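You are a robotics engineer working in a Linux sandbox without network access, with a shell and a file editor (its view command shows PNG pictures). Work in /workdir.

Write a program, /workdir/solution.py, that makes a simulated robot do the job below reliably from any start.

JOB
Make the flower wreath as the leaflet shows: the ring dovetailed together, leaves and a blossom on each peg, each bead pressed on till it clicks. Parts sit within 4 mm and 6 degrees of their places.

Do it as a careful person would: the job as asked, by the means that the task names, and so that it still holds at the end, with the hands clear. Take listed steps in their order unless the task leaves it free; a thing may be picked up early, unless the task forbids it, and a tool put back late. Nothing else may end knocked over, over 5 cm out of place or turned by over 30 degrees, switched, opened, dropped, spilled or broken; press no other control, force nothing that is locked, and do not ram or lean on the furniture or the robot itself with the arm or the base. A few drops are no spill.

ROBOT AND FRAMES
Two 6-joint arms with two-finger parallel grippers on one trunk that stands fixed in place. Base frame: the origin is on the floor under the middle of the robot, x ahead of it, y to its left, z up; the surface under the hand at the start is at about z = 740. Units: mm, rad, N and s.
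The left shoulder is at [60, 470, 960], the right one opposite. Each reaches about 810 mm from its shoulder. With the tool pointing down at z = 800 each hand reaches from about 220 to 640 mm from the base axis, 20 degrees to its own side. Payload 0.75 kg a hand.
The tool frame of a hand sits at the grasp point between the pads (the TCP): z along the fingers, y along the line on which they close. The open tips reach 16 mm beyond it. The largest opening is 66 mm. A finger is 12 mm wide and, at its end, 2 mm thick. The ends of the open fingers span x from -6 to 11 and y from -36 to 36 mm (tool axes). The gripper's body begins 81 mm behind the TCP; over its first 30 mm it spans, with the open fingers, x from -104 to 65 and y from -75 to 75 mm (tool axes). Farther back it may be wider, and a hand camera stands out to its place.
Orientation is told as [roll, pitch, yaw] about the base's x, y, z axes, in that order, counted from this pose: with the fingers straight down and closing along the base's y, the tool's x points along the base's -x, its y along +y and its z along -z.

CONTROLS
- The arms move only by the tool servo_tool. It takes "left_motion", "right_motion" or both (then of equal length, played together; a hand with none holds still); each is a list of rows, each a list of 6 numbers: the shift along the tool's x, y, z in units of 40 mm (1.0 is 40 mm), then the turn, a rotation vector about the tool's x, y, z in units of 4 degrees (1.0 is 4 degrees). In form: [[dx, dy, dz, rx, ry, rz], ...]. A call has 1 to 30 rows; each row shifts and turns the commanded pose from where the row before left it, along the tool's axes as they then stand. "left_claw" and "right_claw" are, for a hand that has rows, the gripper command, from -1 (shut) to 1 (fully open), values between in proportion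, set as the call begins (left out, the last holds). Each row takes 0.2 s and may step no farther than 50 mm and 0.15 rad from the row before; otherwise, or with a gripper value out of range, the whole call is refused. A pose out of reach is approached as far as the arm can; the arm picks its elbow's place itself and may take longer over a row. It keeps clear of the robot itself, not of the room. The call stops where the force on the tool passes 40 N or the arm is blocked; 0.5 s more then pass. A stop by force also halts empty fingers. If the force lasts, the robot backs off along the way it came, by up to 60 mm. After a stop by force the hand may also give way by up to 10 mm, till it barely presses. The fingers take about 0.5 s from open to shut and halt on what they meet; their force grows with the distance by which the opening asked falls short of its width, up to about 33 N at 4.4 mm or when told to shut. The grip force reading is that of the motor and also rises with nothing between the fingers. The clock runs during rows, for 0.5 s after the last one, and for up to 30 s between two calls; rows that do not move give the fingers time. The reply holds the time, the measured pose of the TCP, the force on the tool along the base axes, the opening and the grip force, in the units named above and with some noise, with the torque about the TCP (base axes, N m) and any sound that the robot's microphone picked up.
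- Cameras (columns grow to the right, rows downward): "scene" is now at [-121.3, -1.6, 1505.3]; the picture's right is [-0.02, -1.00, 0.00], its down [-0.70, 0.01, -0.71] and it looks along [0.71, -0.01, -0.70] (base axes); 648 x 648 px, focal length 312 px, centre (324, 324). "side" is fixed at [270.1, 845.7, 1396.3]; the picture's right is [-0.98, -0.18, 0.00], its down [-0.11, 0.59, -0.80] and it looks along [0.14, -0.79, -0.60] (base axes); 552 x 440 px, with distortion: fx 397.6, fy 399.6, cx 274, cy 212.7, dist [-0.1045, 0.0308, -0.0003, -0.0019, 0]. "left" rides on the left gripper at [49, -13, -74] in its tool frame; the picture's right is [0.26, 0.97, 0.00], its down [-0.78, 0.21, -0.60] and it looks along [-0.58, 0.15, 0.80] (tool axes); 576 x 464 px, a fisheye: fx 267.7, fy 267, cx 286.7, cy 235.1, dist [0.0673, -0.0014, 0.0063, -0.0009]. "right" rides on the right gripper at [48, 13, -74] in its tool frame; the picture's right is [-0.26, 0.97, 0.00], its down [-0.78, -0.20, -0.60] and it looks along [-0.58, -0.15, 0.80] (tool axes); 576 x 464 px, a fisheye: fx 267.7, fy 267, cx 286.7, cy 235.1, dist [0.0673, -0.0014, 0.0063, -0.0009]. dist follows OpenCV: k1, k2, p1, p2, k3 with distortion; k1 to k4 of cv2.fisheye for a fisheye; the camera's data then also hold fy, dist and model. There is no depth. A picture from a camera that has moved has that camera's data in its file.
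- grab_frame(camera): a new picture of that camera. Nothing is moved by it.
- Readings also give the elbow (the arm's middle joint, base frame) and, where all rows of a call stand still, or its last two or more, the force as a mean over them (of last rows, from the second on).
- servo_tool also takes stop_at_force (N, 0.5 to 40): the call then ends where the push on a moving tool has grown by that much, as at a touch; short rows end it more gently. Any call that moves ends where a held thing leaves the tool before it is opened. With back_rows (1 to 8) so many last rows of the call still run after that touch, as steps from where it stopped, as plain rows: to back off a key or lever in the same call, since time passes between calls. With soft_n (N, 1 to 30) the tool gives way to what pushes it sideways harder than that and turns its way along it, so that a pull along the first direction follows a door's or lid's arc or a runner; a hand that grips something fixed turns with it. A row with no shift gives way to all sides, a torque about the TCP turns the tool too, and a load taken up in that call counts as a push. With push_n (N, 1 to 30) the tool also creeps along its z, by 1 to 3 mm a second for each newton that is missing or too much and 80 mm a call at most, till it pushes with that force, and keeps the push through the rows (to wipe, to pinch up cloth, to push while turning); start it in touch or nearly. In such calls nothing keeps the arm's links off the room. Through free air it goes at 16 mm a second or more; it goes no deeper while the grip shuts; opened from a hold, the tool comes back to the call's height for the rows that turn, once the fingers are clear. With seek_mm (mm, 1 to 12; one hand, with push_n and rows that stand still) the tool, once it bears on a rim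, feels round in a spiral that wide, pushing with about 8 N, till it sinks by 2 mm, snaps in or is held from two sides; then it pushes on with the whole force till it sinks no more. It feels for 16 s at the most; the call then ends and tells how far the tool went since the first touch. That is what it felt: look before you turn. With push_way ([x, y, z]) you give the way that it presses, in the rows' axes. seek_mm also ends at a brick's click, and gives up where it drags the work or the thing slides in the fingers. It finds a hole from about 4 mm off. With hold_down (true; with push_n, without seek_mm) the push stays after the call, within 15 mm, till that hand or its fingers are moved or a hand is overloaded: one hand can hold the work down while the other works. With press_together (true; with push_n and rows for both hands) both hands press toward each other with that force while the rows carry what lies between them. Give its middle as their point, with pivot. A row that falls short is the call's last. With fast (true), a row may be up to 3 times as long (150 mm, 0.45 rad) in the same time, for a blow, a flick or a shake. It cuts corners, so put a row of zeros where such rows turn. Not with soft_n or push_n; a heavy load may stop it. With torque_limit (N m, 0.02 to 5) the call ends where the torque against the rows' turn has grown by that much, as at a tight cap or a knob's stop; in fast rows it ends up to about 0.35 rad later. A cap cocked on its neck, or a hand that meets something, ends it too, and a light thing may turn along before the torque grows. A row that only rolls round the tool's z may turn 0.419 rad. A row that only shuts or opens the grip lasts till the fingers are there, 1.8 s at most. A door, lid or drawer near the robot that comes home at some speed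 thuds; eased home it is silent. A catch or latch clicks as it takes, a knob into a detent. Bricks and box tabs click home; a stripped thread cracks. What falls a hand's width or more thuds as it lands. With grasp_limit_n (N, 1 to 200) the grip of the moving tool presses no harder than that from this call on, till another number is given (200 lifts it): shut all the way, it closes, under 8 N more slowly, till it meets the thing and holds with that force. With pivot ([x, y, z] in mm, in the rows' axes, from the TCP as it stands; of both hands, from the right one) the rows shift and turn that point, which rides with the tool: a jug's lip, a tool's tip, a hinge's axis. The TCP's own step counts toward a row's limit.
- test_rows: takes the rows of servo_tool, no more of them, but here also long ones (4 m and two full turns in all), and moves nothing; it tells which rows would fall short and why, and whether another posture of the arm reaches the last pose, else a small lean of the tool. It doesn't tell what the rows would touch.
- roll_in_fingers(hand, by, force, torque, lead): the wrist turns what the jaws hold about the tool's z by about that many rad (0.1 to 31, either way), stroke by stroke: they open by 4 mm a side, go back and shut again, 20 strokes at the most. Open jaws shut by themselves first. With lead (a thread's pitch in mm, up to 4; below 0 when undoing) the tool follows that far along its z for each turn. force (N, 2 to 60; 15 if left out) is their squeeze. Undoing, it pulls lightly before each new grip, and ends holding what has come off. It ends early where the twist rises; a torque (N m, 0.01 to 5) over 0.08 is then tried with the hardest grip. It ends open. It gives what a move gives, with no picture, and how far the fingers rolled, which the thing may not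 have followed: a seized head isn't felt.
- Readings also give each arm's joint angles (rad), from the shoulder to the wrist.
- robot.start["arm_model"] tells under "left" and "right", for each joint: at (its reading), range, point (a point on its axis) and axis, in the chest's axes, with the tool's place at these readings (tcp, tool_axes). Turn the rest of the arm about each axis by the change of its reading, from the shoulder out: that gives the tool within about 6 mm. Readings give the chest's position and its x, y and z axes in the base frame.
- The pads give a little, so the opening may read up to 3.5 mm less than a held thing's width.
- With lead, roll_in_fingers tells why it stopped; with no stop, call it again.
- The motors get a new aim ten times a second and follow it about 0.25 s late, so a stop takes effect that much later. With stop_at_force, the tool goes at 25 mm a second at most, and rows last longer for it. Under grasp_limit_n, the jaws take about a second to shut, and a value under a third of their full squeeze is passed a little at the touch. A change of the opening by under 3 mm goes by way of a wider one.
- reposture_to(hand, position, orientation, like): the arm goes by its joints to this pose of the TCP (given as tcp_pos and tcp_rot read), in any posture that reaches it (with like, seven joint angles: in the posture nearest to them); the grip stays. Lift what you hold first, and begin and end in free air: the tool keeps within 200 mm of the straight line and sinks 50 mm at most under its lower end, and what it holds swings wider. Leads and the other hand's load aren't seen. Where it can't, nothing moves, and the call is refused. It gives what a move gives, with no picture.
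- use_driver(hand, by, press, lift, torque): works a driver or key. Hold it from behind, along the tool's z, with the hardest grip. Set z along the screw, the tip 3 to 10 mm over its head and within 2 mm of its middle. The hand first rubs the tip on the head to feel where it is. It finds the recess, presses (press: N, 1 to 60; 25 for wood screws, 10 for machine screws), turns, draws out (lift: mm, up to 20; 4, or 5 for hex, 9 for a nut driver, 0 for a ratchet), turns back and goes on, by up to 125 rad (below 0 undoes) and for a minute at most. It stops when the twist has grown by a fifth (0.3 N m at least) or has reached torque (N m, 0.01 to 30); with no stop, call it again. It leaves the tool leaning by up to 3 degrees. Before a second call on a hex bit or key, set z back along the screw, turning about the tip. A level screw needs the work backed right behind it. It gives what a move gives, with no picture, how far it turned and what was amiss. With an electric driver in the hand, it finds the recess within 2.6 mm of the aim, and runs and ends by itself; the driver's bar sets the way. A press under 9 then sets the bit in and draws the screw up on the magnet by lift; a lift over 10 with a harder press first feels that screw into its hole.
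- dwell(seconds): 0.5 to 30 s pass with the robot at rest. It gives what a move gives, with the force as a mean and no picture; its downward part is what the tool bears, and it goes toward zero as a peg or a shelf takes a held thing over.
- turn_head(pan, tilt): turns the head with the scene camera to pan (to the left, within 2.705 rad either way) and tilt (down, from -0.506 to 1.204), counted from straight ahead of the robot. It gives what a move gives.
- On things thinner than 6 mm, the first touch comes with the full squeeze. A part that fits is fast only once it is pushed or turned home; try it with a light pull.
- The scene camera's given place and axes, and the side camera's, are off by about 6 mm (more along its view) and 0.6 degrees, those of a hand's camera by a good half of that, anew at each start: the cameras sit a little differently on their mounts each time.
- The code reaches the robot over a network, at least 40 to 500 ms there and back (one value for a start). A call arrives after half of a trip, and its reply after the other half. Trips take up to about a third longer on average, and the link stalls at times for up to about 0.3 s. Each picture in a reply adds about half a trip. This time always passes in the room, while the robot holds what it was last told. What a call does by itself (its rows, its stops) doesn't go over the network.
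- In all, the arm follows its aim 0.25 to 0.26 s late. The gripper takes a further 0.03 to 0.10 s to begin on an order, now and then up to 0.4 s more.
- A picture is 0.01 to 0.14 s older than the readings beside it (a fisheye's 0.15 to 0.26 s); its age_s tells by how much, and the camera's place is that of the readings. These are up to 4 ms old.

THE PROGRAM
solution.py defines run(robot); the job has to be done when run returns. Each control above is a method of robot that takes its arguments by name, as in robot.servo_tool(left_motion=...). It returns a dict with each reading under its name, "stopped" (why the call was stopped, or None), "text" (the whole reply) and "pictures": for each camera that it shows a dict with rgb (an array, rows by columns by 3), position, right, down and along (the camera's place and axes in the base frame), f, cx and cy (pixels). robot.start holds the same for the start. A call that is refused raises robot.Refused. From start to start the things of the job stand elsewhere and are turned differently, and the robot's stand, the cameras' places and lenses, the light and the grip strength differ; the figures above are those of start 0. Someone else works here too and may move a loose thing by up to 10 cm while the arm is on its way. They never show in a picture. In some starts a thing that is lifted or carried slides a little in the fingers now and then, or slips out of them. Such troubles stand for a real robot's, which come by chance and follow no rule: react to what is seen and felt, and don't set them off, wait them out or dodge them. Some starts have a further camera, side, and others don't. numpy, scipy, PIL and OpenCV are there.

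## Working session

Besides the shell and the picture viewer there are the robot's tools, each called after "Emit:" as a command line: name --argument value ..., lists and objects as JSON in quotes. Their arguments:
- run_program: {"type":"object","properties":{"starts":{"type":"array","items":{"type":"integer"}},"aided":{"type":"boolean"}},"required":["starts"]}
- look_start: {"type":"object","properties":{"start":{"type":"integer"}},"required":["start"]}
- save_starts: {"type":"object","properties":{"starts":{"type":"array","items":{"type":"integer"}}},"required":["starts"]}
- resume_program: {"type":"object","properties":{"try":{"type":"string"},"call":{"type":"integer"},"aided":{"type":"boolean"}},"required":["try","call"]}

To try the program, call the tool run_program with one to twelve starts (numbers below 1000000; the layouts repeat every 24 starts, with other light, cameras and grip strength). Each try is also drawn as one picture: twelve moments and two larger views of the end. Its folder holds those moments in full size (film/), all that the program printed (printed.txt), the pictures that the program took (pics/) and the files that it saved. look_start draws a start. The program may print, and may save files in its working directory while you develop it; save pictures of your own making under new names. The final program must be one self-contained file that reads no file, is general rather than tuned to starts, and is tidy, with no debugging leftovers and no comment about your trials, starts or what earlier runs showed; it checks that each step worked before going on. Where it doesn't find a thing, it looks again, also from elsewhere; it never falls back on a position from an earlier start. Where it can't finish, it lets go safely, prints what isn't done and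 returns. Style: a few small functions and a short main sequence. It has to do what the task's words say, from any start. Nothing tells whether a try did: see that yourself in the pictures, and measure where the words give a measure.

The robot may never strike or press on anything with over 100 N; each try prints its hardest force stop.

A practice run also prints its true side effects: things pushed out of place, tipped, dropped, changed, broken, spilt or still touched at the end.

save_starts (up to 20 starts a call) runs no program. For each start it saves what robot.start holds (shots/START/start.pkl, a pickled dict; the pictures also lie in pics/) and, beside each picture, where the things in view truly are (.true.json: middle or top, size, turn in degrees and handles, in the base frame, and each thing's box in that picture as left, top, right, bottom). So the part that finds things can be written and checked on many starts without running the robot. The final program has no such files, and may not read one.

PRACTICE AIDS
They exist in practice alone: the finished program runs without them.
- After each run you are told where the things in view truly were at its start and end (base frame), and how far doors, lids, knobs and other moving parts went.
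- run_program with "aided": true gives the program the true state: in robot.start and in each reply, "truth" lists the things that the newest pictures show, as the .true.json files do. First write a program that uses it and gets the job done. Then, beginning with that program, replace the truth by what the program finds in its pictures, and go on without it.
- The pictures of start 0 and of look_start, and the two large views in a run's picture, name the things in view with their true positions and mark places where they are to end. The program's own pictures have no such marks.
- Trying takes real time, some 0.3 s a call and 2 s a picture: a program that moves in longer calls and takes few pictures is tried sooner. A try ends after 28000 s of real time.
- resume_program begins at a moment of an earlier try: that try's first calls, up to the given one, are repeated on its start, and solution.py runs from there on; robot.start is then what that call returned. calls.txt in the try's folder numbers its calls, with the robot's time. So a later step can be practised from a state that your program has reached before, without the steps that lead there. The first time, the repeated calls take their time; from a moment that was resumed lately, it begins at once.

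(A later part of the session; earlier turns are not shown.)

Emit:
run_program --starts '[36,37,38,39,40,41,42,43,44,45,46,47]' --aided true

```text
start 36: the program ran to its end; ended at 1083 s after 631 calls; force stops 2, the hardest at 40 N; side effects: none; picture: runs/025_start36/film.png
truly, at the start (base frame, mm): bow segment middle [550.0, -10.0, 756.0], turned 6.0 degrees; ring segment middle [569.0, 148.0, 764.0], turned 116.0 degrees; leaf spray middle [558.0, -248.0, 762.0], turned -90.0 degrees; felt blossom middle [488.0, -442.0, 763.0], turned -67.0 degrees; ring segment middle [515.0, 278.0, 765.0], turned 0.0 degrees; leaf spray middle [478.0, -248.0, 762.0], turned -90.0 degrees; felt blossom middle [543.0, -362.0, 763.0], turned -44.0 degrees; ring segment middle [592.0, 497.0, 761.0], turned -116.0 degrees; leaf spray middle [398.0, -247.0, 762.0], turned -90.0 degrees; felt blossom middle [438.0, -361.0, 763.0], turned -21.0 degrees; ring segment middle [373.0, 498.0, 755.0], turned -176.0 degrees; leaf spray middle [318.0, -247.0, 762.0], turned -90.0 degrees; felt blossom middle [386.0, -440.0, 763.0], turned 2.0 degrees; ring segment middle [410.0, 79.0, 758.0], turned -122.0 degrees; leaf spray middle [350.0, 366.0, 762.0], turned 0.0 degrees; felt blossom middle [331.0, -360.0, 763.0], turned 25.0 degrees
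truly, at the end (base frame, mm): bow segment middle [362.0, -90.0, 756.0], turned 161.0 degrees; ring segment middle [308.0, -11.0, 758.0], turned 100.0 degrees; leaf spray middle [304.0, -15.0, 755.0], turned -81.0 degrees; felt blossom middle [459.0, -71.0, 760.0], turned 148.0 degrees; ring segment middle [430.0, 87.0, 758.0], turned -20.0 degrees; leaf spray middle [460.0, -69.0, 755.0], turned 41.0 degrees; felt blossom middle [493.0, 21.0, 760.0], turned -80.0 degrees; ring segment middle [341.0, 74.0, 758.0], turned 40.0 degrees; leaf spray middle [336.0, 76.0, 755.0], turned 40.0 degrees; felt blossom middle [432.0, 91.0, 760.0], turned -92.0 degrees; ring segment middle [487.0, 16.0, 758.0], turned -79.0 degrees; leaf spray middle [491.0, 20.0, 755.0], turned 101.0 degrees; felt blossom middle [337.0, 74.0, 760.0], turned -176.0 degrees; ring segment middle [455.0, -67.0, 758.0], turned -140.0 degrees; leaf spray middle [429.0, 92.0, 755.0], turned 160.0 degrees; felt blossom middle [314.0, -370.0, 761.0], turned 6.0 degrees

start 37: the program ran to its end; ended at 1554 s after 802 calls; force stops 0; side effects: none; picture: runs/025_start37/film.png
truly, at the start (base frame, mm): bow segment middle [550.0, -76.0, 756.0], turned -17.0 degrees; ring segment middle [565.0, 198.0, 765.0], turned 0.0 degrees; leaf spray middle [604.0, -213.0, 762.0], turned -90.0 degrees; felt blossom middle [537.0, -407.0, 763.0], turned -67.0 degrees; ring segment middle [389.0, 43.0, 758.0], turned 122.0 degrees; leaf spray middle [524.0, -213.0, 762.0], turned -90.0 degrees; felt blossom middle [591.0, -326.0, 763.0], turned -44.0 degrees; ring segment middle [642.0, 347.0, 765.0], turned -89.0 degrees; leaf spray middle [445.0, -214.0, 762.0], turned -90.0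 degrees; felt blossom middle [486.0, -327.0, 763.0], turned -21.0 degrees; ring segment middle [544.0, 354.0, 765.0], turned 92.0 degrees; leaf spray middle [365.0, -214.0, 762.0], turned -90.0 degrees; felt blossom middle [436.0, -407.0, 763.0], turned 2.0 degrees; ring segment middle [409.0, 278.0, 765.0], turned 0.0 degrees; leaf spray middle [400.0, 366.0, 762.0], turned 0.0 degrees; felt blossom middle [379.0, -327.0, 763.0], turned 25.0 degrees
truly, at the end (base frame, mm): bow segment middle [510.0, 76.0, 756.0], turned -37.0 degrees; ring segment middle [482.0, -86.0, 758.0], turned -157.0 degrees; leaf spray middle [543.0, -12.0, 755.0], turned -97.0 degrees; felt blossom middle [546.0, -12.0, 760.0], turned -97.0 degrees; ring segment middle [392.0, -72.0, 758.0], turned 143.0 degrees; leaf spray middle [486.0, -89.0, 755.0], turned -157.0 degrees; felt blossom middle [352.0, 12.0, 760.0], turned 83.0 degrees; ring segment middle [539.0, -14.0, 758.0], turned -97.0 degrees; leaf spray middle [353.0, 11.0, 755.0], turned 83.0 degrees; felt blossom middle [389.0, -76.0, 760.0], turned 71.0 degrees; ring segment middle [415.0, 83.0, 758.0], turned 22.0 degrees; leaf spray middle [391.0, -78.0, 755.0], turned -37.0 degrees; felt blossom middle [487.0, -90.0, 760.0], turned -157.0 degrees; ring segment middle [358.0, 13.0, 758.0], turned 83.0 degrees; leaf spray middle [411.0, 86.0, 755.0], turned -157.0 degrees; felt blossom middle [413.0, 86.0, 760.0], turned -121.0 degrees

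start 38: the program ran to its end; ended at 1509 s after 776 calls; force stops 0; side effects: none; picture: runs/025_start38/film.png
truly, at the start (base frame, mm): bow segment middle [544.0, -95.0, 756.0], turned -112.0 degrees; ring segment middle [353.0, -97.0, 758.0], turned 20.0 degrees; leaf spray middle [605.0, -300.0, 762.0], turned -90.0 degrees; felt blossom middle [537.0, -494.0, 763.0], turned -67.0 degrees; ring segment middle [387.0, 72.0, 765.0], turned 3.0 degrees; leaf spray middle [525.0, -300.0, 762.0], turned -90.0 degrees; felt blossom middle [591.0, -413.0, 763.0], turned -44.0 degrees; ring segment middle [690.0, 249.0, 755.0], turned -83.0 degrees; leaf spray middle [445.0, -300.0, 762.0], turned -90.0 degrees; felt blossom middle [486.0, -413.0, 763.0], turned -21.0 degrees; ring segment middle [534.0, 47.0, 763.0], turned -151.0 degrees; leaf spray middle [365.0, -300.0, 762.0], turned -90.0 degrees; felt blossom middle [435.0, -493.0, 763.0], turned 2.0 degrees; ring segment middle [477.0, 412.0, 761.0], turned -81.0 degrees; leaf spray middle [400.0, 266.0, 762.0], turned 0.0 degrees; felt blossom middle [379.0, -413.0, 763.0], turned 25.0 degrees
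truly, at the end (base frame, mm): bow segment middle [549.0, -105.0, 756.0], turned -100.0 degrees; ring segment middle [391.0, -152.0, 758.0], turned 140.0 degrees; leaf spray middle [390.0, -157.0, 755.0], turned -40.0 degrees; felt blossom middle [483.0, -173.0, 760.0], turned 56.0 degrees; ring segment middle [423.0, 0.0, 758.0], turned 19.0 degrees; leaf spray middle [484.0, -175.0, 755.0], turned 20.0 degrees; felt blossom middle [418.0, 6.0, 760.0], turned 20.0 degrees; ring segment middle [481.0, -170.0, 758.0], turned -160.0 degrees; leaf spray middle [358.0, -69.0, 755.0], turned -100.0 degrees; felt blossom middle [359.0, -70.0, 760.0], turned -136.0 degrees; ring segment middle [511.0, -19.0, 758.0], turned -40.0 degrees; leaf spray middle [418.0, 3.0, 755.0], turned 20.0 degrees; felt blossom middle [390.0, -155.0, 760.0], turned -3.0 degrees; ring segment middle [363.0, -67.0, 758.0], turned 80.0 degrees; leaf spray middle [513.0, -13.0, 755.0], turned 137.0 degrees; felt blossom middle [512.0, -15.0, 760.0], turned 176.0 degrees

start 39: the program ran to its end; ended at 1544 s after 752 calls; force stops 0; side effects: none; picture: runs/025_start39/film.png
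truly, at the start (base frame, mm): bow segment middle [503.0, 5.0, 756.0], turned 179.0 degrees; ring segment middle [704.0, 253.0, 755.0], turned 75.0 degrees; leaf spray middle [614.0, -317.0, 762.0], turned -92.0 degrees; felt blossom middle [538.0, -509.0, 763.0], turned -69.0 degrees; ring segment middle [565.0, 178.0, 765.0], turned 0.0 degrees; leaf spray middle [534.0, -314.0, 762.0], turned -92.0 degrees; felt blossom middle [596.0, -430.0, 763.0], turned -46.0 degrees; ring segment middle [526.0, 424.0, 755.0], turned -172.0 degrees; leaf spray middle [454.0, -311.0, 762.0], turned -92.0 degrees; felt blossom middle [490.0, -426.0, 763.0], turned -23.0 degrees; ring segment middle [409.0, 98.0, 765.0], turned 0.0 degrees; leaf spray middle [374.0, -308.0, 762.0], turned -92.0 degrees; felt blossom middle [436.0, -504.0, 763.0], turned 0.0 degrees; ring segment middle [409.0, 178.0, 765.0], turned 0.0 degrees; leaf spray middle [400.0, 266.0, 762.0], turned 0.0 degrees; felt blossom middle [384.0, -421.0, 763.0], turned 23.0 degrees
truly, at the end (base frame, mm): bow segment middle [547.0, -97.0, 756.0], turned -99.0 degrees; ring segment middle [479.0, -166.0, 758.0], turned -159.0 degrees; leaf spray middle [390.0, -154.0, 755.0], turned -35.0 degrees; felt blossom middle [482.0, -168.0, 760.0], turned 56.0 degrees; ring segment middle [507.0, -10.0, 758.0], turned -39.0 degrees; leaf spray middle [483.0, -169.0, 755.0], turned 21.0 degrees; felt blossom middle [414.0, 10.0, 760.0], turned 23.0 degrees; ring segment middle [419.0, 5.0, 758.0], turned 22.0 degrees; leaf spray middle [356.0, -66.0, 755.0], turned -99.0 degrees; felt blossom middle [357.0, -67.0, 760.0], turned -135.0 degrees; ring segment middle [391.0, -149.0, 758.0], turned 141.0 degrees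; leaf spray middle [414.0, 9.0, 755.0], turned 23.0 degrees; felt blossom middle [389.0, -152.0, 760.0], turned -1.0 degrees; ring segment middle [361.0, -64.0, 758.0], turned 81.0 degrees; leaf spray middle [509.0, -5.0, 755.0], turned 144.0 degrees; felt blossom middle [508.0, -7.0, 760.0], turned 179.0 degrees

start 40: the program ran to its end; ended at 1518 s after 909 calls; force stops 0; side effects: none; picture: runs/025_start40/film.png
truly, at the start (base frame, mm): bow segment middle [468.0, -30.0, 756.0], turned -67.0 degrees; ring segment middle [597.0, 205.0, 765.0], turned -1.0 degrees; leaf spray middle [632.0, -215.0, 762.0], turned -90.0 degrees; felt blossom middle [563.0, -409.0, 763.0], turned -67.0 degrees; ring segment middle [598.0, 285.0, 765.0], turned -1.0 degrees; leaf spray middle [552.0, -215.0, 762.0], turned -90.0 degrees; felt blossom middle [618.0, -328.0, 763.0], turned -44.0 degrees; ring segment middle [619.0, 66.0, 758.0], turned 166.0 degrees; leaf spray middle [472.0, -214.0, 762.0], turned -90.0 degrees; felt blossom middle [512.0, -328.0, 763.0], turned -21.0 degrees; ring segment middle [407.0, 185.0, 765.0], turned -77.0 degrees; leaf spray middle [392.0, -214.0, 762.0], turned -90.0 degrees; felt blossom middle [461.0, -407.0, 763.0], turned 2.0 degrees; ring segment middle [442.0, 287.0, 765.0], turned -1.0 degrees; leaf spray middle [434.0, 375.0, 762.0], turned -1.0 degrees; felt blossom middle [406.0, -328.0, 763.0], turned 25.0 degrees
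truly, at the end (base frame, mm): bow segment middle [543.0, 89.0, 756.0], turned -39.0 degrees; ring segment middle [511.0, -72.0, 758.0], turned -158.0 degrees; leaf spray middle [573.0, -1.0, 755.0], turned -98.0 degrees; felt blossom middle [573.0, -3.0, 760.0], turned -170.0 degrees; ring segment middle [568.0, -3.0, 758.0], turned -98.0 degrees; leaf spray middle [385.0, 27.0, 755.0], turned -99.0 degrees; felt blossom middle [384.0, 28.0, 760.0], turned 82.0 degrees; ring segment middle [449.0, 98.0, 758.0], turned 21.0 degrees; leaf spray middle [420.0, -62.0, 755.0], turned 144.0 degrees; felt blossom middle [421.0, -61.0, 760.0], turned -2.0 degrees; ring segment middle [421.0, -57.0, 758.0], turned 142.0 degrees; leaf spray middle [515.0, -75.0, 755.0], turned 22.0 degrees; felt blossom middle [516.0, -78.0, 760.0], turned -159.0 degrees; ring segment middle [390.0, 29.0, 758.0], turned 81.0 degrees; leaf spray middle [444.0, 102.0, 755.0], turned -159.0 degrees; felt blossom middle [443.0, 100.0, 760.0], turned 165.0 degrees

start 41: the program ran to its end; ended at 1378 s after 874 calls; force stops 0; side effects: none; picture: runs/025_start41/film.png
truly, at the start (base frame, mm): bow segment middle [470.0, -65.0, 756.0], turned 32.0 degrees; ring segment middle [517.0, 87.0, 758.0], turned 120.0 degrees; leaf spray middle [603.0, -244.0, 762.0], turned -87.0 degrees; felt blossom middle [544.0, -441.0, 763.0], turned -64.0 degrees; ring segment middle [700.0, 354.0, 755.0], turned -80.0 degrees; leaf spray middle [523.0, -248.0, 762.0], turned -87.0 degrees; felt blossom middle [595.0, -358.0, 763.0], turned -41.0 degrees; ring segment middle [460.0, 490.0, 755.0], turned 1.0 degrees; leaf spray middle [443.0, -251.0, 762.0], turned -87.0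 degrees; felt blossom middle [489.0, -362.0, 763.0], turned -18.0 degrees; ring segment middle [412.0, 123.0, 763.0], turned -88.0 degrees; leaf spray middle [363.0, -255.0, 762.0], turned -87.0 degrees; felt blossom middle [442.0, -444.0, 763.0], turned 5.0 degrees; ring segment middle [409.0, 278.0, 765.0], turned 0.0 degrees; leaf spray middle [400.0, 366.0, 762.0], turned 0.0 degrees; felt blossom middle [383.0, -367.0, 763.0], turned 28.0 degrees
truly, at the end (base frame, mm): bow segment middle [510.0, 86.0, 756.0], turned -35.0 degrees; ring segment middle [416.0, 89.0, 758.0], turned 25.0 degrees; leaf spray middle [546.0, -1.0, 755.0], turned -96.0 degrees; felt blossom middle [545.0, -3.0, 760.0], turned -167.0 degrees; ring segment middle [540.0, -4.0, 758.0], turned -95.0 degrees; leaf spray middle [394.0, -72.0, 755.0], turned 144.0 degrees; felt blossom middle [355.0, 17.0, 760.0], turned 12.0 degrees; ring segment middle [361.0, 16.0, 758.0], turned 84.0 degrees; leaf spray middle [355.0, 15.0, 755.0], turned 84.0 degrees; felt blossom middle [392.0, -71.0, 760.0], turned 72.0 degrees; ring segment middle [485.0, -77.0, 758.0], turned -155.0 degrees; leaf spray middle [490.0, -80.0, 755.0], turned 25.0 degrees; felt blossom middle [490.0, -83.0, 760.0], turned -154.0 degrees; ring segment middle [395.0, -66.0, 758.0], turned 144.0 degrees; leaf spray middle [412.0, 92.0, 755.0], turned -156.0 degrees; felt blossom middle [411.0, 90.0, 760.0], turned 168.0 degrees

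start 42: the program ran to its end; ended at 1374 s after 833 calls; force stops 0; side effects: none; picture: runs/025_start42/film.png
truly, at the start (base frame, mm): bow segment middle [658.0, -105.0, 756.0], turned -87.0 degrees; ring segment middle [616.0, 189.0, 765.0], turned 130.0 degrees; leaf spray middle [665.0, -277.0, 762.0], turned -93.0 degrees; felt blossom middle [585.0, -466.0, 763.0], turned -70.0 degrees; ring segment middle [427.0, -56.0, 758.0], turned -28.0 degrees; leaf spray middle [585.0, -272.0, 762.0], turned -93.0 degrees; felt blossom middle [644.0, -389.0, 763.0], turned -47.0 degrees; ring segment middle [630.0, 57.0, 758.0], turned 165.0 degrees; leaf spray middle [505.0, -267.0, 762.0], turned -93.0 degrees; felt blossom middle [539.0, -383.0, 763.0], turned -24.0 degrees; ring segment middle [482.0, 110.0, 765.0], turned 126.0 degrees; leaf spray middle [425.0, -262.0, 762.0], turned -93.0 degrees; felt blossom middle [483.0, -459.0, 763.0], turned -1.0 degrees; ring segment middle [437.0, 464.0, 755.0], turned -142.0 degrees; leaf spray middle [450.0, 316.0, 762.0], turned 0.0 degrees; felt blossom middle [432.0, -376.0, 763.0], turned 22.0 degrees
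truly, at the end (base frame, mm): bow segment middle [599.0, -30.0, 756.0], turned -87.0 degrees; ring segment middle [455.0, -111.0, 758.0], turned 153.0 degrees; leaf spray middle [447.0, 48.0, 755.0], turned -148.0 degrees; felt blossom middle [550.0, -111.0, 760.0], turned 70.0 degrees; ring segment middle [547.0, -110.0, 758.0], turned -147.0 degrees; leaf spray middle [551.0, -112.0, 755.0], turned -147.0 degrees; felt blossom middle [447.0, 51.0, 760.0], turned 33.0 degrees; ring segment middle [543.0, 47.0, 758.0], turned -28.0 degrees; leaf spray middle [404.0, -36.0, 755.0], turned -87.0 degrees; felt blossom middle [404.0, -35.0, 760.0], turned -51.0 degrees; ring segment middle [452.0, 46.0, 758.0], turned 32.0 degrees; leaf spray middle [456.0, -116.0, 755.0], turned -27.0 degrees; felt blossom middle [454.0, -118.0, 760.0], turned 153.0 degrees; ring segment middle [408.0, -33.0, 758.0], turned 93.0 degrees; leaf spray middle [543.0, 52.0, 755.0], turned 153.0 degrees; felt blossom middle [543.0, 50.0, 760.0], turned -172.0 degrees

start 43: the program ran to its end; ended at 1632 s after 886 calls; force stops 0; side effects: none; picture: runs/025_start43/film.png
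truly, at the start (base frame, mm): bow segment middle [444.0, -27.0, 756.0], turned 5.0 degrees; ring segment middle [725.0, 324.0, 761.0], turned 94.0 degrees; leaf spray middle [635.0, -288.0, 762.0], turned -89.0 degrees; felt blossom middle [569.0, -483.0, 763.0], turned -66.0 degrees; ring segment middle [634.0, 184.0, 765.0], turned 11.0 degrees; leaf spray middle [555.0, -289.0, 762.0], turned -89.0 degrees; felt blossom middle [623.0, -402.0, 763.0], turned -43.0 degrees; ring segment middle [615.0, 308.0, 765.0], turned 0.0 degrees; leaf spray middle [475.0, -290.0, 762.0], turned -89.0 degrees; felt blossom middle [517.0, -403.0, 763.0], turned -20.0 degrees; ring segment middle [590.0, 77.0, 762.0], turned -147.0 degrees; leaf spray middle [395.0, -291.0, 762.0], turned -89.0 degrees; felt blossom middle [468.0, -484.0, 763.0], turned 3.0 degrees; ring segment middle [450.0, 219.0, 765.0], turned 175.0 degrees; leaf spray middle [450.0, 316.0, 762.0], turned 0.0 degrees; felt blossom middle [411.0, -405.0, 763.0], turned 26.0 degrees
truly, at the end (base frame, mm): bow segment middle [598.0, -26.0, 756.0], turned -87.0 degrees; ring segment middle [546.0, -105.0, 758.0], turned -148.0 degrees; leaf spray middle [446.0, 53.0, 755.0], turned -150.0 degrees; felt blossom middle [553.0, -107.0, 760.0], turned -75.0 degrees; ring segment middle [542.0, 51.0, 758.0], turned -28.0 degrees; leaf spray middle [454.0, -111.0, 755.0], turned 151.0 degrees; felt blossom middle [445.0, 53.0, 760.0], turned 104.0 degrees; ring segment middle [454.0, -106.0, 758.0], turned 152.0 degrees; leaf spray middle [403.0, -31.0, 755.0], turned 92.0 degrees; felt blossom middle [402.0, -32.0, 760.0], turned 165.0 degrees; ring segment middle [451.0, 50.0, 758.0], turned 31.0 degrees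; leaf spray middle [551.0, -108.0, 755.0], turned 32.0 degrees; felt blossom middle [453.0, -113.0, 760.0], turned 153.0 degrees; ring segment middle [408.0, -28.0, 758.0], turned 93.0 degrees; leaf spray middle [543.0, 56.0, 755.0], turned 152.0 degrees; felt blossom middle [544.0, 56.0, 760.0], turned -99.0 degrees

start 44: the program ran to its end; ended at 1467 s after 926 calls; force stops 0; side effects: none; picture: runs/025_start44/film.png
truly, at the start (base frame, mm): bow segment middle [596.0, -40.0, 756.0], turned 179.0 degrees; ring segment middle [627.0, 488.0, 760.0], turned 3.0 degrees; leaf spray middle [585.0, -223.0, 762.0], turned -87.0 degrees; felt blossom middle [528.0, -421.0, 763.0], turned -64.0 degrees; ring segment middle [688.0, 297.0, 755.0], turned -82.0 degrees; leaf spray middle [506.0, -227.0, 762.0], turned -87.0 degrees; felt blossom middle [578.0, -337.0, 763.0], turned -41.0 degrees; ring segment middle [437.0, 525.0, 755.0], turned -76.0 degrees; leaf spray middle [426.0, -232.0, 762.0], turned -87.0 degrees; felt blossom middle [472.0, -342.0, 763.0], turned -18.0 degrees; ring segment middle [464.0, 4.0, 758.0], turned 127.0 degrees; leaf spray middle [346.0, -236.0, 762.0], turned -87.0 degrees; felt blossom middle [426.0, -425.0, 763.0], turned 5.0 degrees; ring segment middle [320.0, 132.0, 763.0], turned 80.0 degrees; leaf spray middle [400.0, 366.0, 762.0], turned 0.0 degrees; felt blossom middle [366.0, -348.0, 763.0], turned 28.0 degrees
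truly, at the end (base frame, mm): bow segment middle [551.0, 16.0, 756.0], turned -81.0 degrees; ring segment middle [397.0, 74.0, 758.0], turned 39.0 degrees; leaf spray middle [513.0, -71.0, 755.0], turned -141.0 degrees; felt blossom middle [514.0, -70.0, 760.0], turned -69.0 degrees; ring segment middle [508.0, -68.0, 758.0], turned -141.0 degrees; leaf spray middle [420.0, -86.0, 755.0], turned 159.0 degrees; felt blossom middle [393.0, 78.0, 760.0], turned -33.0 degrees; ring segment middle [363.0, -9.0, 758.0], turned 99.0 degrees; leaf spray middle [359.0, -13.0, 755.0], turned 99.0 degrees; felt blossom middle [361.0, -13.0, 760.0], turned -117.0 degrees; ring segment middle [419.0, -81.0, 758.0], turned 160.0 degrees; leaf spray middle [392.0, 77.0, 755.0], turned 40.0 degrees; felt blossom middle [418.0, -87.0, 760.0], turned 161.0 degrees; ring segment middle [487.0, 86.0, 758.0], turned -21.0 degrees; leaf spray middle [486.0, 92.0, 755.0], turned 156.0 degrees; felt blossom middle [487.0, 92.0, 760.0], turned -95.0 degrees

start 45: the program ran to its end; ended at 1303 s after 706 calls; force stops 0; side effects: none; picture: runs/025_start45/film.png
truly, at the start (base frame, mm): bow segment middle [414.0, -12.0, 756.0], turned 19.0 degrees; ring segment middle [524.0, 171.0, 762.0], turned -129.0 degrees; leaf spray middle [557.0, -175.0, 762.0], turned -91.0 degrees; felt blossom middle [487.0, -368.0, 763.0], turned -68.0 degrees; ring segment middle [489.0, 360.0, 765.0], turned 92.0 degrees; leaf spray middle [477.0, -174.0, 762.0], turned -91.0 degrees; felt blossom middle [542.0, -288.0, 763.0], turned -45.0 degrees; ring segment middle [401.0, 581.0, 755.0], turned 160.0 degrees; leaf spray middle [397.0, -173.0, 762.0], turned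 -91.0 degrees; felt blossom middle [437.0, -287.0, 763.0], turned -22.0 degrees; ring segment middle [359.0, 248.0, 765.0], turned 0.0 degrees; leaf spray middle [317.0, -172.0, 762.0], turned -91.0 degrees; felt blossom middle [385.0, -366.0, 763.0], turned 1.0 degrees; ring segment middle [357.0, 324.0, 765.0], turned -169.0 degrees; leaf spray middle [350.0, 416.0, 762.0], turned 0.0 degrees; felt blossom middle [330.0, -285.0, 763.0], turned 24.0 degrees
truly, at the end (base frame, mm): bow segment middle [458.0, 131.0, 756.0], turned -38.0 degrees; ring segment middle [421.0, -30.0, 758.0], turned -159.0 degrees; leaf spray middle [486.0, 40.0, 755.0], turned -100.0 degrees; felt blossom middle [486.0, 42.0, 760.0], turned 44.0 degrees; ring segment middle [302.0, 72.0, 758.0], turned 81.0 degrees; leaf spray middle [425.0, -33.0, 755.0], turned -159.0 degrees; felt blossom middle [296.0, 71.0, 760.0], turned 81.0 degrees; ring segment middle [362.0, 141.0, 758.0], turned 20.0 degrees; leaf spray middle [331.0, -19.0, 755.0], turned 141.0 degrees; felt blossom middle [333.0, -19.0, 760.0], turned -76.0 degrees; ring segment middle [332.0, -14.0, 758.0], turned 141.0 degrees; leaf spray middle [298.0, 71.0, 755.0], turned 81.0 degrees; felt blossom middle [425.0, -36.0, 760.0], turned -159.0 degrees; ring segment middle [482.0, 39.0, 758.0], turned -101.0 degrees; leaf spray middle [358.0, 144.0, 755.0], turned 20.0 degrees; felt blossom middle [361.0, 144.0, 760.0], turned -124.0 degrees

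start 46: the program ran to its end; ended at 1486 s after 809 calls; force stops 0; side effects: none; picture: runs/025_start46/film.png
truly, at the start (base frame, mm): bow segment middle [388.0, -98.0, 756.0], turned -34.0 degrees; ring segment middle [539.0, -78.0, 758.0], turned -123.0 degrees; leaf spray middle [535.0, -312.0, 762.0], turned -90.0 degrees; felt blossom middle [466.0, -505.0, 763.0], turned -67.0 degrees; ring segment middle [630.0, 257.0, 761.0], turned 99.0 degrees; leaf spray middle [455.0, -311.0, 762.0], turned -90.0 degrees; felt blossom middle [521.0, -425.0, 763.0], turned -44.0 degrees; ring segment middle [515.0, 258.0, 765.0], turned 0.0 degrees; leaf spray middle [375.0, -311.0, 762.0], turned -90.0 degrees; felt blossom middle [415.0, -424.0, 763.0], turned -21.0 degrees; ring segment middle [359.0, 98.0, 765.0], turned 0.0 degrees; leaf spray middle [295.0, -310.0, 762.0], turned -90.0 degrees; felt blossom middle [364.0, -504.0, 763.0], turned 2.0 degrees; ring segment middle [359.0, 178.0, 765.0], turned 0.0 degrees; leaf spray middle [350.0, 266.0, 762.0], turned 0.0 degrees; felt blossom middle [309.0, -423.0, 763.0], turned 25.0 degrees
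truly, at the end (base frame, mm): bow segment middle [445.0, -173.0, 756.0], turned -149.0 degrees; ring segment middle [488.0, -88.0, 758.0], turned -91.0 degrees; leaf spray middle [302.0, -87.0, 755.0], turned 90.0 degrees; felt blossom middle [350.0, -167.0, 760.0], turned 7.0 degrees; ring segment middle [354.0, -7.0, 758.0], turned 30.0 degrees; leaf spray middle [349.0, -4.0, 755.0], turned 30.0 degrees; felt blossom middle [301.0, -86.0, 760.0], turned 18.0 degrees; ring segment middle [445.0, -9.0, 758.0], turned -29.0 degrees; leaf spray middle [492.0, -85.0, 755.0], turned 89.0 degrees; felt blossom middle [350.0, -5.0, 760.0], turned 174.0 degrees; ring segment middle [351.0, -164.0, 758.0], turned 151.0 degrees; leaf spray middle [351.0, -169.0, 755.0], turned 151.0 degrees; felt blossom middle [447.0, -4.0, 760.0], turned -101.0 degrees; ring segment middle [307.0, -85.0, 758.0], turned 90.0 degrees; leaf spray middle [444.0, -3.0, 755.0], turned 151.0 degrees; felt blossom middle [493.0, -88.0, 760.0], turned -162.0 degrees

start 47: the program ran to its end; ended at 1596 s after 875 calls; force stops 0; side effects: none; picture: runs/025_start47/film.png
truly, at the start (base frame, mm): bow segment middle [562.0, -156.0, 756.0], turned -116.0 degrees; ring segment middle [433.0, -43.0, 758.0], turned 58.0 degrees; leaf spray middle [594.0, -305.0, 762.0], turned -87.0 degrees; felt blossom middle [535.0, -502.0, 763.0], turned -64.0 degrees; ring segment middle [427.0, 426.0, 755.0], turned -60.0 degrees; leaf spray middle [514.0, -309.0, 762.0], turned -87.0 degrees; felt blossom middle [586.0, -419.0, 763.0], turned -41.0 degrees; ring segment middle [609.0, 203.0, 765.0], turned 70.0 degrees; leaf spray middle [434.0, -313.0, 762.0], turned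 -87.0 degrees; felt blossom middle [480.0, -424.0, 763.0], turned -18.0 degrees; ring segment middle [420.0, 149.0, 765.0], turned 141.0 degrees; leaf spray middle [354.0, -316.0, 762.0], turned -87.0 degrees; felt blossom middle [433.0, -506.0, 763.0], turned 5.0 degrees; ring segment middle [607.0, 51.0, 764.0], turned 171.0 degrees; leaf spray middle [400.0, 266.0, 762.0], turned 0.0 degrees; felt blossom middle [374.0, -429.0, 763.0], turned 28.0 degrees
truly, at the end (base frame, mm): bow segment middle [532.0, -135.0, 756.0], turned -119.0 degrees; ring segment middle [445.0, -173.0, 758.0], turned 179.0 degrees; leaf spray middle [448.0, -178.0, 755.0], turned -2.0 degrees; felt blossom middle [449.0, -179.0, 760.0], turned -110.0 degrees; ring segment middle [451.0, 10.0, 758.0], turned -1.0 degrees; leaf spray middle [365.0, -127.0, 755.0], turned 119.0 degrees; felt blossom middle [448.0, 17.0, 760.0], turned 0.0 degrees; ring segment middle [368.0, -123.0, 758.0], turned 119.0 degrees; leaf spray middle [367.0, -32.0, 755.0], turned -120.0 degrees; felt blossom middle [365.0, -34.0, 760.0], turned 132.0 degrees; ring segment middle [372.0, -33.0, 758.0], turned 60.0 degrees; leaf spray middle [448.0, 14.0, 755.0], turned -1.0 degrees; felt blossom middle [364.0, -128.0, 760.0], turned 119.0 degrees; ring segment middle [527.0, -39.0, 758.0], turned -61.0 degrees; leaf spray middle [530.0, -34.0, 755.0], turned 119.0 degrees; felt blossom middle [531.0, -33.0, 760.0], turned -61.0 degrees
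```

```bash
cd /workdir; ls runs/025_start36; for s in 36 37 38 39 40 41 42 43 44 45 46 47; do echo "== $s"; grep "TROUBLE\|Error\|END\|FINAL\|Not done\|STRAIGHT\|STRIKE\|TIPPED" runs/025_start$s/log.txt | sed 's/the \(left\|right\) arm stopped: stopped in row [0-9]* ([a-z]* hand)://; s/; the commanded pose[^[]*/ /' | cut -c1-150; done
```

```text
calls.txt
film
film.png
log.pkl
log.txt
pics
printed.txt
solution.py
== 36
 326 TROUBLE  the held thing left the tool ['dovetail', 'hover', 'travel', 'follow', 'send']
 747 TROUBLE  the held thing left the tool ['advance', 'handle', 'glide', 'follow', 'send']
 827 TROUBLE  the force on the tool passed its limit at 40 N (the read ['advance', 'handle', 'grasp', 'grip', 'send']
 848 TROUBLE  the held thing left the tool ['thread', 'hover', 'travel', 'follow', 'send']
 906 TROUBLE the grasp of the pink failed ['build', 'advance', 'handle', 'grasp']
 933 TROUBLE  the held thing left the tool ['thread', 'hover', 'travel', 'follow', 'send']
1016 TROUBLE the purple lies otherwise than planned ['build', 'advance', 'handle', 'grasp', 'confirm']
1075 TROUBLE  the force on the tool passed its limit at 40 N (the read ['advance', 'handle', 'grasp', 'grip', 'send']
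1082 TROUBLE the blue lies otherwise than planned ['build', 'advance', 'handle', 'grasp', 'confirm']
1082 END calls 631 pics 135 cpu 68
== 37
 223 TROUBLE  the held thing left the tool ['handle', 'set_down', 'travel', 'follow', 'send']
 302 TROUBLE  the held thing left the tool ['dovetail', 'hover', 'travel', 'follow', 'send']
1554 FINAL
1554 END calls 802 pics 172 cpu 85
== 38
 381 TROUBLE the segment does not show where it was ['handle', 'grasp', 'confirm', 'expect', 'miss']
1509 FINAL le1 0.6 0.3 4;
1509 END calls 776 pics 165 cpu 91
== 39
1022 TROUBLE  the held thing left the tool ['thread', 'hover', 'travel', 'follow', 'send']
1544 FINAL le4 0.7 0.4 4;
1544 END calls 752 pics 164 cpu 88
== 40
 223 TROUBLE  the held thing left the tool ['handle', 'set_down', 'travel', 'follow', 'send']
 966 TROUBLE  the held thing left the tool ['thread', 'hover', 'travel', 'follow', 'send']
1014 TROUBLE  the held thing left the tool ['handle', 'tip_over', 'travel', 'follow', 'send']
1076 TROUBLE  the held thing left the tool ['handle', 'tip_over', 'travel', 'follow', 'send']
1150 TIPPED bl1 (447.2 -272.0 750.5 y9.6 t0.4) False
1518 FINAL
1518 END calls 909 pics 199 cpu 98
== 41
 258 TROUBLE  the held thing left the tool ['dovetail', 'hover', 'travel', 'follow', 'send']
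 830 TROUBLE  the held thing left the tool ['advance', 'handle', 'glide', 'follow', 'send']
 889 TROUBLE  the held thing left the tool ['thread', 'hover', 'travel', 'follow', 'send']
1036 TROUBLE the blue is held so that its place is out of reach ['build', 'advance', 'handle', 'thread', 'hover']
1378 FINAL
1378 END calls 874 pics 184 cpu 93
== 42
1374 FINAL
1374 END calls 833 pics 178 cpu 85
== 43
1631 FINAL
1631 END calls 886 pics 181 cpu 93
== 44
 425 TROUBLE the segment does not show where it was ['handle', 'grasp', 'confirm', 'expect', 'miss']
1260 STRAIGHTEN be2
1290 TROUBLE the grasp of the bead failed ['build', 'advance', 'straighten', 'handle', 'grasp']
1293 STRAIGHTEN be2
1319 TROUBLE the grasp of the bead failed ['build', 'advance', 'straighten', 'handle', 'grasp']
1323 STRAIGHTEN be2
1345 TROUBLE the grasp of the bead failed ['build', 'advance', 'straighten', 'handle', 'grasp']
1348 STRAIGHTEN be2
1371 TROUBLE the grasp of the bead failed ['build', 'advance', 'straighten', 'handle', 'grasp']
1392 TROUBLE the bead lies otherwise than planned ['advance', 'lay_down', 'handle', 'grasp', 'confirm']
Not done: the bead at place 4, counted round the ring from the bow.
1467 FINAL le1 0.5 0.1 3; bl1 0.6 0.2 3;
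1467 END calls 926 pics 194 cpu 109
== 45
1303 FINAL
1303 END calls 706 pics 159 cpu 88
== 46
 388 TROUBLE the segment does not show where it was ['handle', 'grasp', 'confirm', 'expect', 'miss']
 932 TROUBLE the grasp of the purple failed ['build', 'advance', 'handle', 'grasp']
1092 TROUBLE  the held thing left the tool ['thread', 'hover', 'travel', 'follow', 'send']
1486 FINAL
1486 END calls 809 pics 175 cpu 93
== 47
 200 TROUBLE  the held thing left the tool ['handle', 'set_down', 'travel', 'follow', 'send']
1131 TROUBLE  the held thing left the tool ['thread', 'hover', 'glide', 'follow', 'send']
1595 FINAL
1595 END calls 875 pics 190 cpu 92
```

```bash
cd /workdir && awk '$1>=1215 && $1<=1470' runs/025_start44/log.txt | cut -c1-170 | head -110
```

```text
1219   unsettle bl0 2
1219  bead be2 True (457.5 257.0 757.0 y0.0 t0.0) -0.31
1219  look#171 l be0 be2 bl0 le4 se3 tr0 0.2s
1219 PICK call 788 be2 left cost 2.4 w16 (457.5 257.0 757.0 y0.0 t0.0) lean 30 at [ 0.   0.  -1.3] to (411.5 -88.8 770.0 y-141.4 t0.0)
1226  bead be2 True (455.0 259.1 757.0 y0.0 t0.0) -0.31 -0.25
1226  look#172 l be2 be3 ma0 se3 tr0 0.1s
1228  bead be2 True (455.4 258.7 757.0 y0.0 t0.0) -0.31 -0.25 -0.27
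1228  look#173 l be2 tr0 0.1s
1230  line_up n 1 off 1.04 2.2 [0. 0.]
1233  sink n 2 off 0.81 -1.3
1234  grip 0.0 -> 16.2
1245  look#174 l be2 be4 bl1 le0 le1 le2 ma0 pi0 pu0 se0 se2 se4 tr1 0.4s
1247  look#175 l be2 bl1 le0 le1 le2 ma0 pi0 pu0 se0 se2 se4 tr1 0.4s
1249  line_up n 2 off 0.73 -0.4 [0. 0.]
1252  sink n 2 off 0.48 -0.3
1252  look#176 l be2 bl1 le0 le2 ma0 pi0 pu0 se0 se2 se4 tr1 0.4s
1252    rel [0.2 -0.5 5.1|0.1 0.3 -0.1] j3 1.02
1252  ENGAGED
1253  sink n 1 off 1.74 -0.3
1253 PRESS call 809 (411.2 -88.1 769.7 y-141.3 t0.4)
1255 TEXT heard: snap
1255   press [-0.5  0.5 -1.3] [-0.1 -0.   0. ] F [5.9, -7.4, 7.8] w 15.9
1255 PRESSED True (410.7 -87.6 768.4 y-141.3 t0.4)
1256 TEXT heard: pop
1257 TEXT heard: snap
1257  grip 26.0 -> 25.8
1260  bead be2 True (412.6 -86.2 780.0 y0.0 t0.0) -0.25
1260  look#177 l be2 be4 bl1 le0 le1 le2 le3 ma0 pi0 pu0 pu1 se0 se1 se2 se4 tr1 0.5s
1260 PUT be2 (412.6 -86.2 780.0 y0.0 t0.0) 4[1.2 0.7 10.0|0.0 0.0 -9.2]
1260 STRAIGHTEN be2
1260 PICK call 815 be2 right cost 0.7 w16 (412.6 -86.2 780.0 y0.0 t0.0) lean 11 at [ 0.  0. -2.] to (411.6 -87.1 770.0 y9.2 t0.0)
1280  bead be2 True (413.4 -83.8 780.0 y0.0 t0.0) -0.25 -0.31
1280  look#178 r be2 be4 bl1 bo0 le0 le1 le2 ma0 pi0 pu0 se0 se2 se4 tr1 0.4s
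1282  bead be2 True (413.5 -83.2 780.0 y0.0 t0.0) -0.25 -0.31 -0.31
1282  look#179 r be2 be4 bl1 bo0 le0 le1 le2 ma0 pi0 pu0 se0 se2 se4 0.4s
1286  line_up n 2 off 0.22 1.9 [0. 0.]
1287  sink n 1 off 1.59 -1.5
1288  grip 0.0 -> 0.0
1290  grip 25.0 -> 25.1
1290 TROUBLE the grasp of the bead failed ['build', 'advance', 'straighten', 'handle', 'grasp']
1293 STRAIGHTEN be2
1293 PICK call 833 be2 right cost 0.0 w16 (413.5 -83.2 780.0 y0.0 t0.0) lean 21 at [ 0.   0.  -1.6] to (412.2 -85.2 770.0 y9.3 t0.0)
1308  bead be2 True (412.7 -85.5 780.0 y0.0 t0.0) -0.25 -0.31 -0.31 -0.28
1308  look#180 r be2 be4 bl0 bl1 bo0 le0 le1 le2 le4 ma0 pi0 pu0 se0 se2 se3 se4 0.5s
1310  bead be2 True (412.7 -85.3 780.0 y0.0 t0.0) -0.25 -0.31 -0.31 -0.28 -0.26
1310  look#181 r be2 be4 bl0 bl1 bo0 le0 le1 le2 le4 ma0 pi0 pu0 se0 se2 se3 se4 tr1 0.5s
1314  line_up n 2 off 0.82 0.5 [0. 0.]
1316  sink n 2 off 0.87 -1.8
1318  grip 0.0 -> 0.0
1319  grip 25.0 -> 24.7
1319 TROUBLE the grasp of the bead failed ['build', 'advance', 'straighten', 'handle', 'grasp']
1323 STRAIGHTEN be2
1323 PICK call 849 be2 right cost -1.1 w16 (412.7 -85.3 780.0 y0.0 t0.0) lean 21 at [ 0.   0.  -1.6] to (411.9 -84.3 770.0 y9.5 t0.0)
1336  bead be2 True (412.9 -84.6 780.0 y0.0 t0.0) -0.25 -0.31 -0.31 -0.28 -0.26 -0.26
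1336  look#182 r be2 be4 bl1 bo0 le0 le1 le2 ma0 pi0 pu0 se0 se2 se4 0.3s
1338  bead be2 True (413.3 -84.7 780.0 y0.0 t0.0) -0.25 -0.31 -0.31 -0.28 -0.26 -0.26 -0.27
1338  look#183 r be2 be4 bl1 bo0 le0 le1 le2 ma0 pi0 pu0 se0 se2 se4 0.3s
1340  line_up n 1 off 0.79 0.7 [0. 0.]
1342  sink n 1 off 0.12 -0.4
1343  grip 0.0 -> 0.0
1345  grip 25.0 -> 24.7
1345 TROUBLE the grasp of the bead failed ['build', 'advance', 'straighten', 'handle', 'grasp']
1348 STRAIGHTEN be2
1348 PICK call 862 be2 right cost -1.7 w16 (413.3 -84.7 780.0 y0.0 t0.0) lean 11 at [ 0.  0. -2.] to (412.3 -85.5 770.0 y9.4 t0.0)
1362  bead be2 True (414.2 -87.2 780.0 y0.0 t0.0) -0.25 -0.31 -0.31 -0.28 -0.26 -0.26 -0.27 -0.28
1362  look#184 r be2 be4 bl0 bl1 bo0 le0 le1 le2 le4 ma0 pi0 pu0 se0 se2 se3 se4 0.5s
1363  bead be2 True (414.7 -87.6 780.0 y0.0 t0.0) -0.25 -0.31 -0.31 -0.28 -0.26 -0.26 -0.27 -0.28 -0.21
1363  look#185 r be2 be4 bl0 bl1 bo0 le0 le1 le2 le4 ma0 pi0 pu0 se0 se2 se3 se4 tr1 0.5s
1366  line_up n 1 off 0.56 1.3 [0. 0.]
1368  sink n 2 off 0.91 -1.9
1370  grip 0.0 -> 0.0
1371  grip 25.0 -> 25.1
1371 TROUBLE the grasp of the bead failed ['build', 'advance', 'straighten', 'handle', 'grasp']
1375 STEP bead 5
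1375 PICK call 876 be3 left cost 4.5 w16 (282.8 322.3 746.5 y36.2 t148.1) lean -11 at [1.1 0.  1.7] to (436.0 260.0 758.0 y-120.0 t90.0)
1392  bead be3 True (283.9 323.9 747.0 y0.0 t0.0) 0.04 -0.29
1392  look#186 l be3 tr0 0.1s
1392 TROUBLE the bead lies otherwise than planned ['advance', 'lay_down', 'handle', 'grasp', 'confirm']
1396 PICK call 884 be3 left cost 4.0 w16 (283.9 323.9 747.0 y0.0 t0.0) lean 37 at [ 0.  0. -1.] to (507.1 -70.9 770.0 y158.8 t0.0)
1400  bead be3 True (283.2 323.4 747.0 y0.0 t0.0) 0.04 -0.29 -0.26
1400  look#187 l be3 tr0 0.1s
1402  bead be3 True (283.5 323.4 747.0 y0.0 t0.0) 0.04 -0.29 -0.26 -0.28
1402  look#188 l be3 tr0 0.1s
1406  line_up n 2 off 0.60 1.5 [0. 0.]
1408  sink n 2 off 1.17 -0.2
1410  grip 0.0 -> 15.6
1419  look#189 l be3 bl1 le0 le2 ma0 pu0 tr1 0.3s
1420  look#190 l be3 bl1 le0 le2 ma0 pu0 se2 tr1 0.3s
1425  line_up n 4 off 0.31 -0.8 [ 0.8 -1.2]
1426  sink n 1 off 1.59 -0.5
1426  look#191 l be3 bl1 le0 le2 ma0 pu0 se2 tr1 0.3s
1426    rel [0.1 0.1 5.1|-0.2 -0.3 -0.4] j3 0.81
1426  ENGAGED
1428 TEXT heard: snap
1428  sink n 1 off 0.26 0.6
1428 PRESS call 907 (507.9 -70.4 770.6 y159.3 t0.1)
1430   press [ 0.  -0.1 -0.1] [-0.1  0.1  0.1] F [-0.1, 0.1, 8.9] w 15.6
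1430 PRESSED True (507.9 -70.5 770.5 y159.1 t0.1)
1432  grip 26.0 -> 25.5
1435  bead be3 True (508.2 -68.7 779.6 y0.0 t0.0) -0.25
1435  look#192 l be3 bl1 bo0 le2 le4 ma0 se0 se2 se3 tr1 0.4s
1435 PUT be3 (508.2 -68.7 779.6 y0.0 t0.0) 5[-0.1 1.3 10.0|0.2 0.0 -9.3]
1443   unsettle be3 2
1443  look#193 l be0 be1 be2 be3 bl0 bl1 bo0 le0 le2 le3 le4 ma0 pu0 pu1 se1 se2 se3 se4 tr0 0.5s
1454  look#194 l be0 be1 be2 be3 bl0 bl1 le0 le1 le2 le3 le4 ma0 pi0 pu0 pu1 se0 se1 se2 se3 se4 tr1 0.6s
1467 FINAL le1 0.5 0.1 3; bl1 0.6 0.2 3;
1467 END calls 926 pics 194 cpu 109
```

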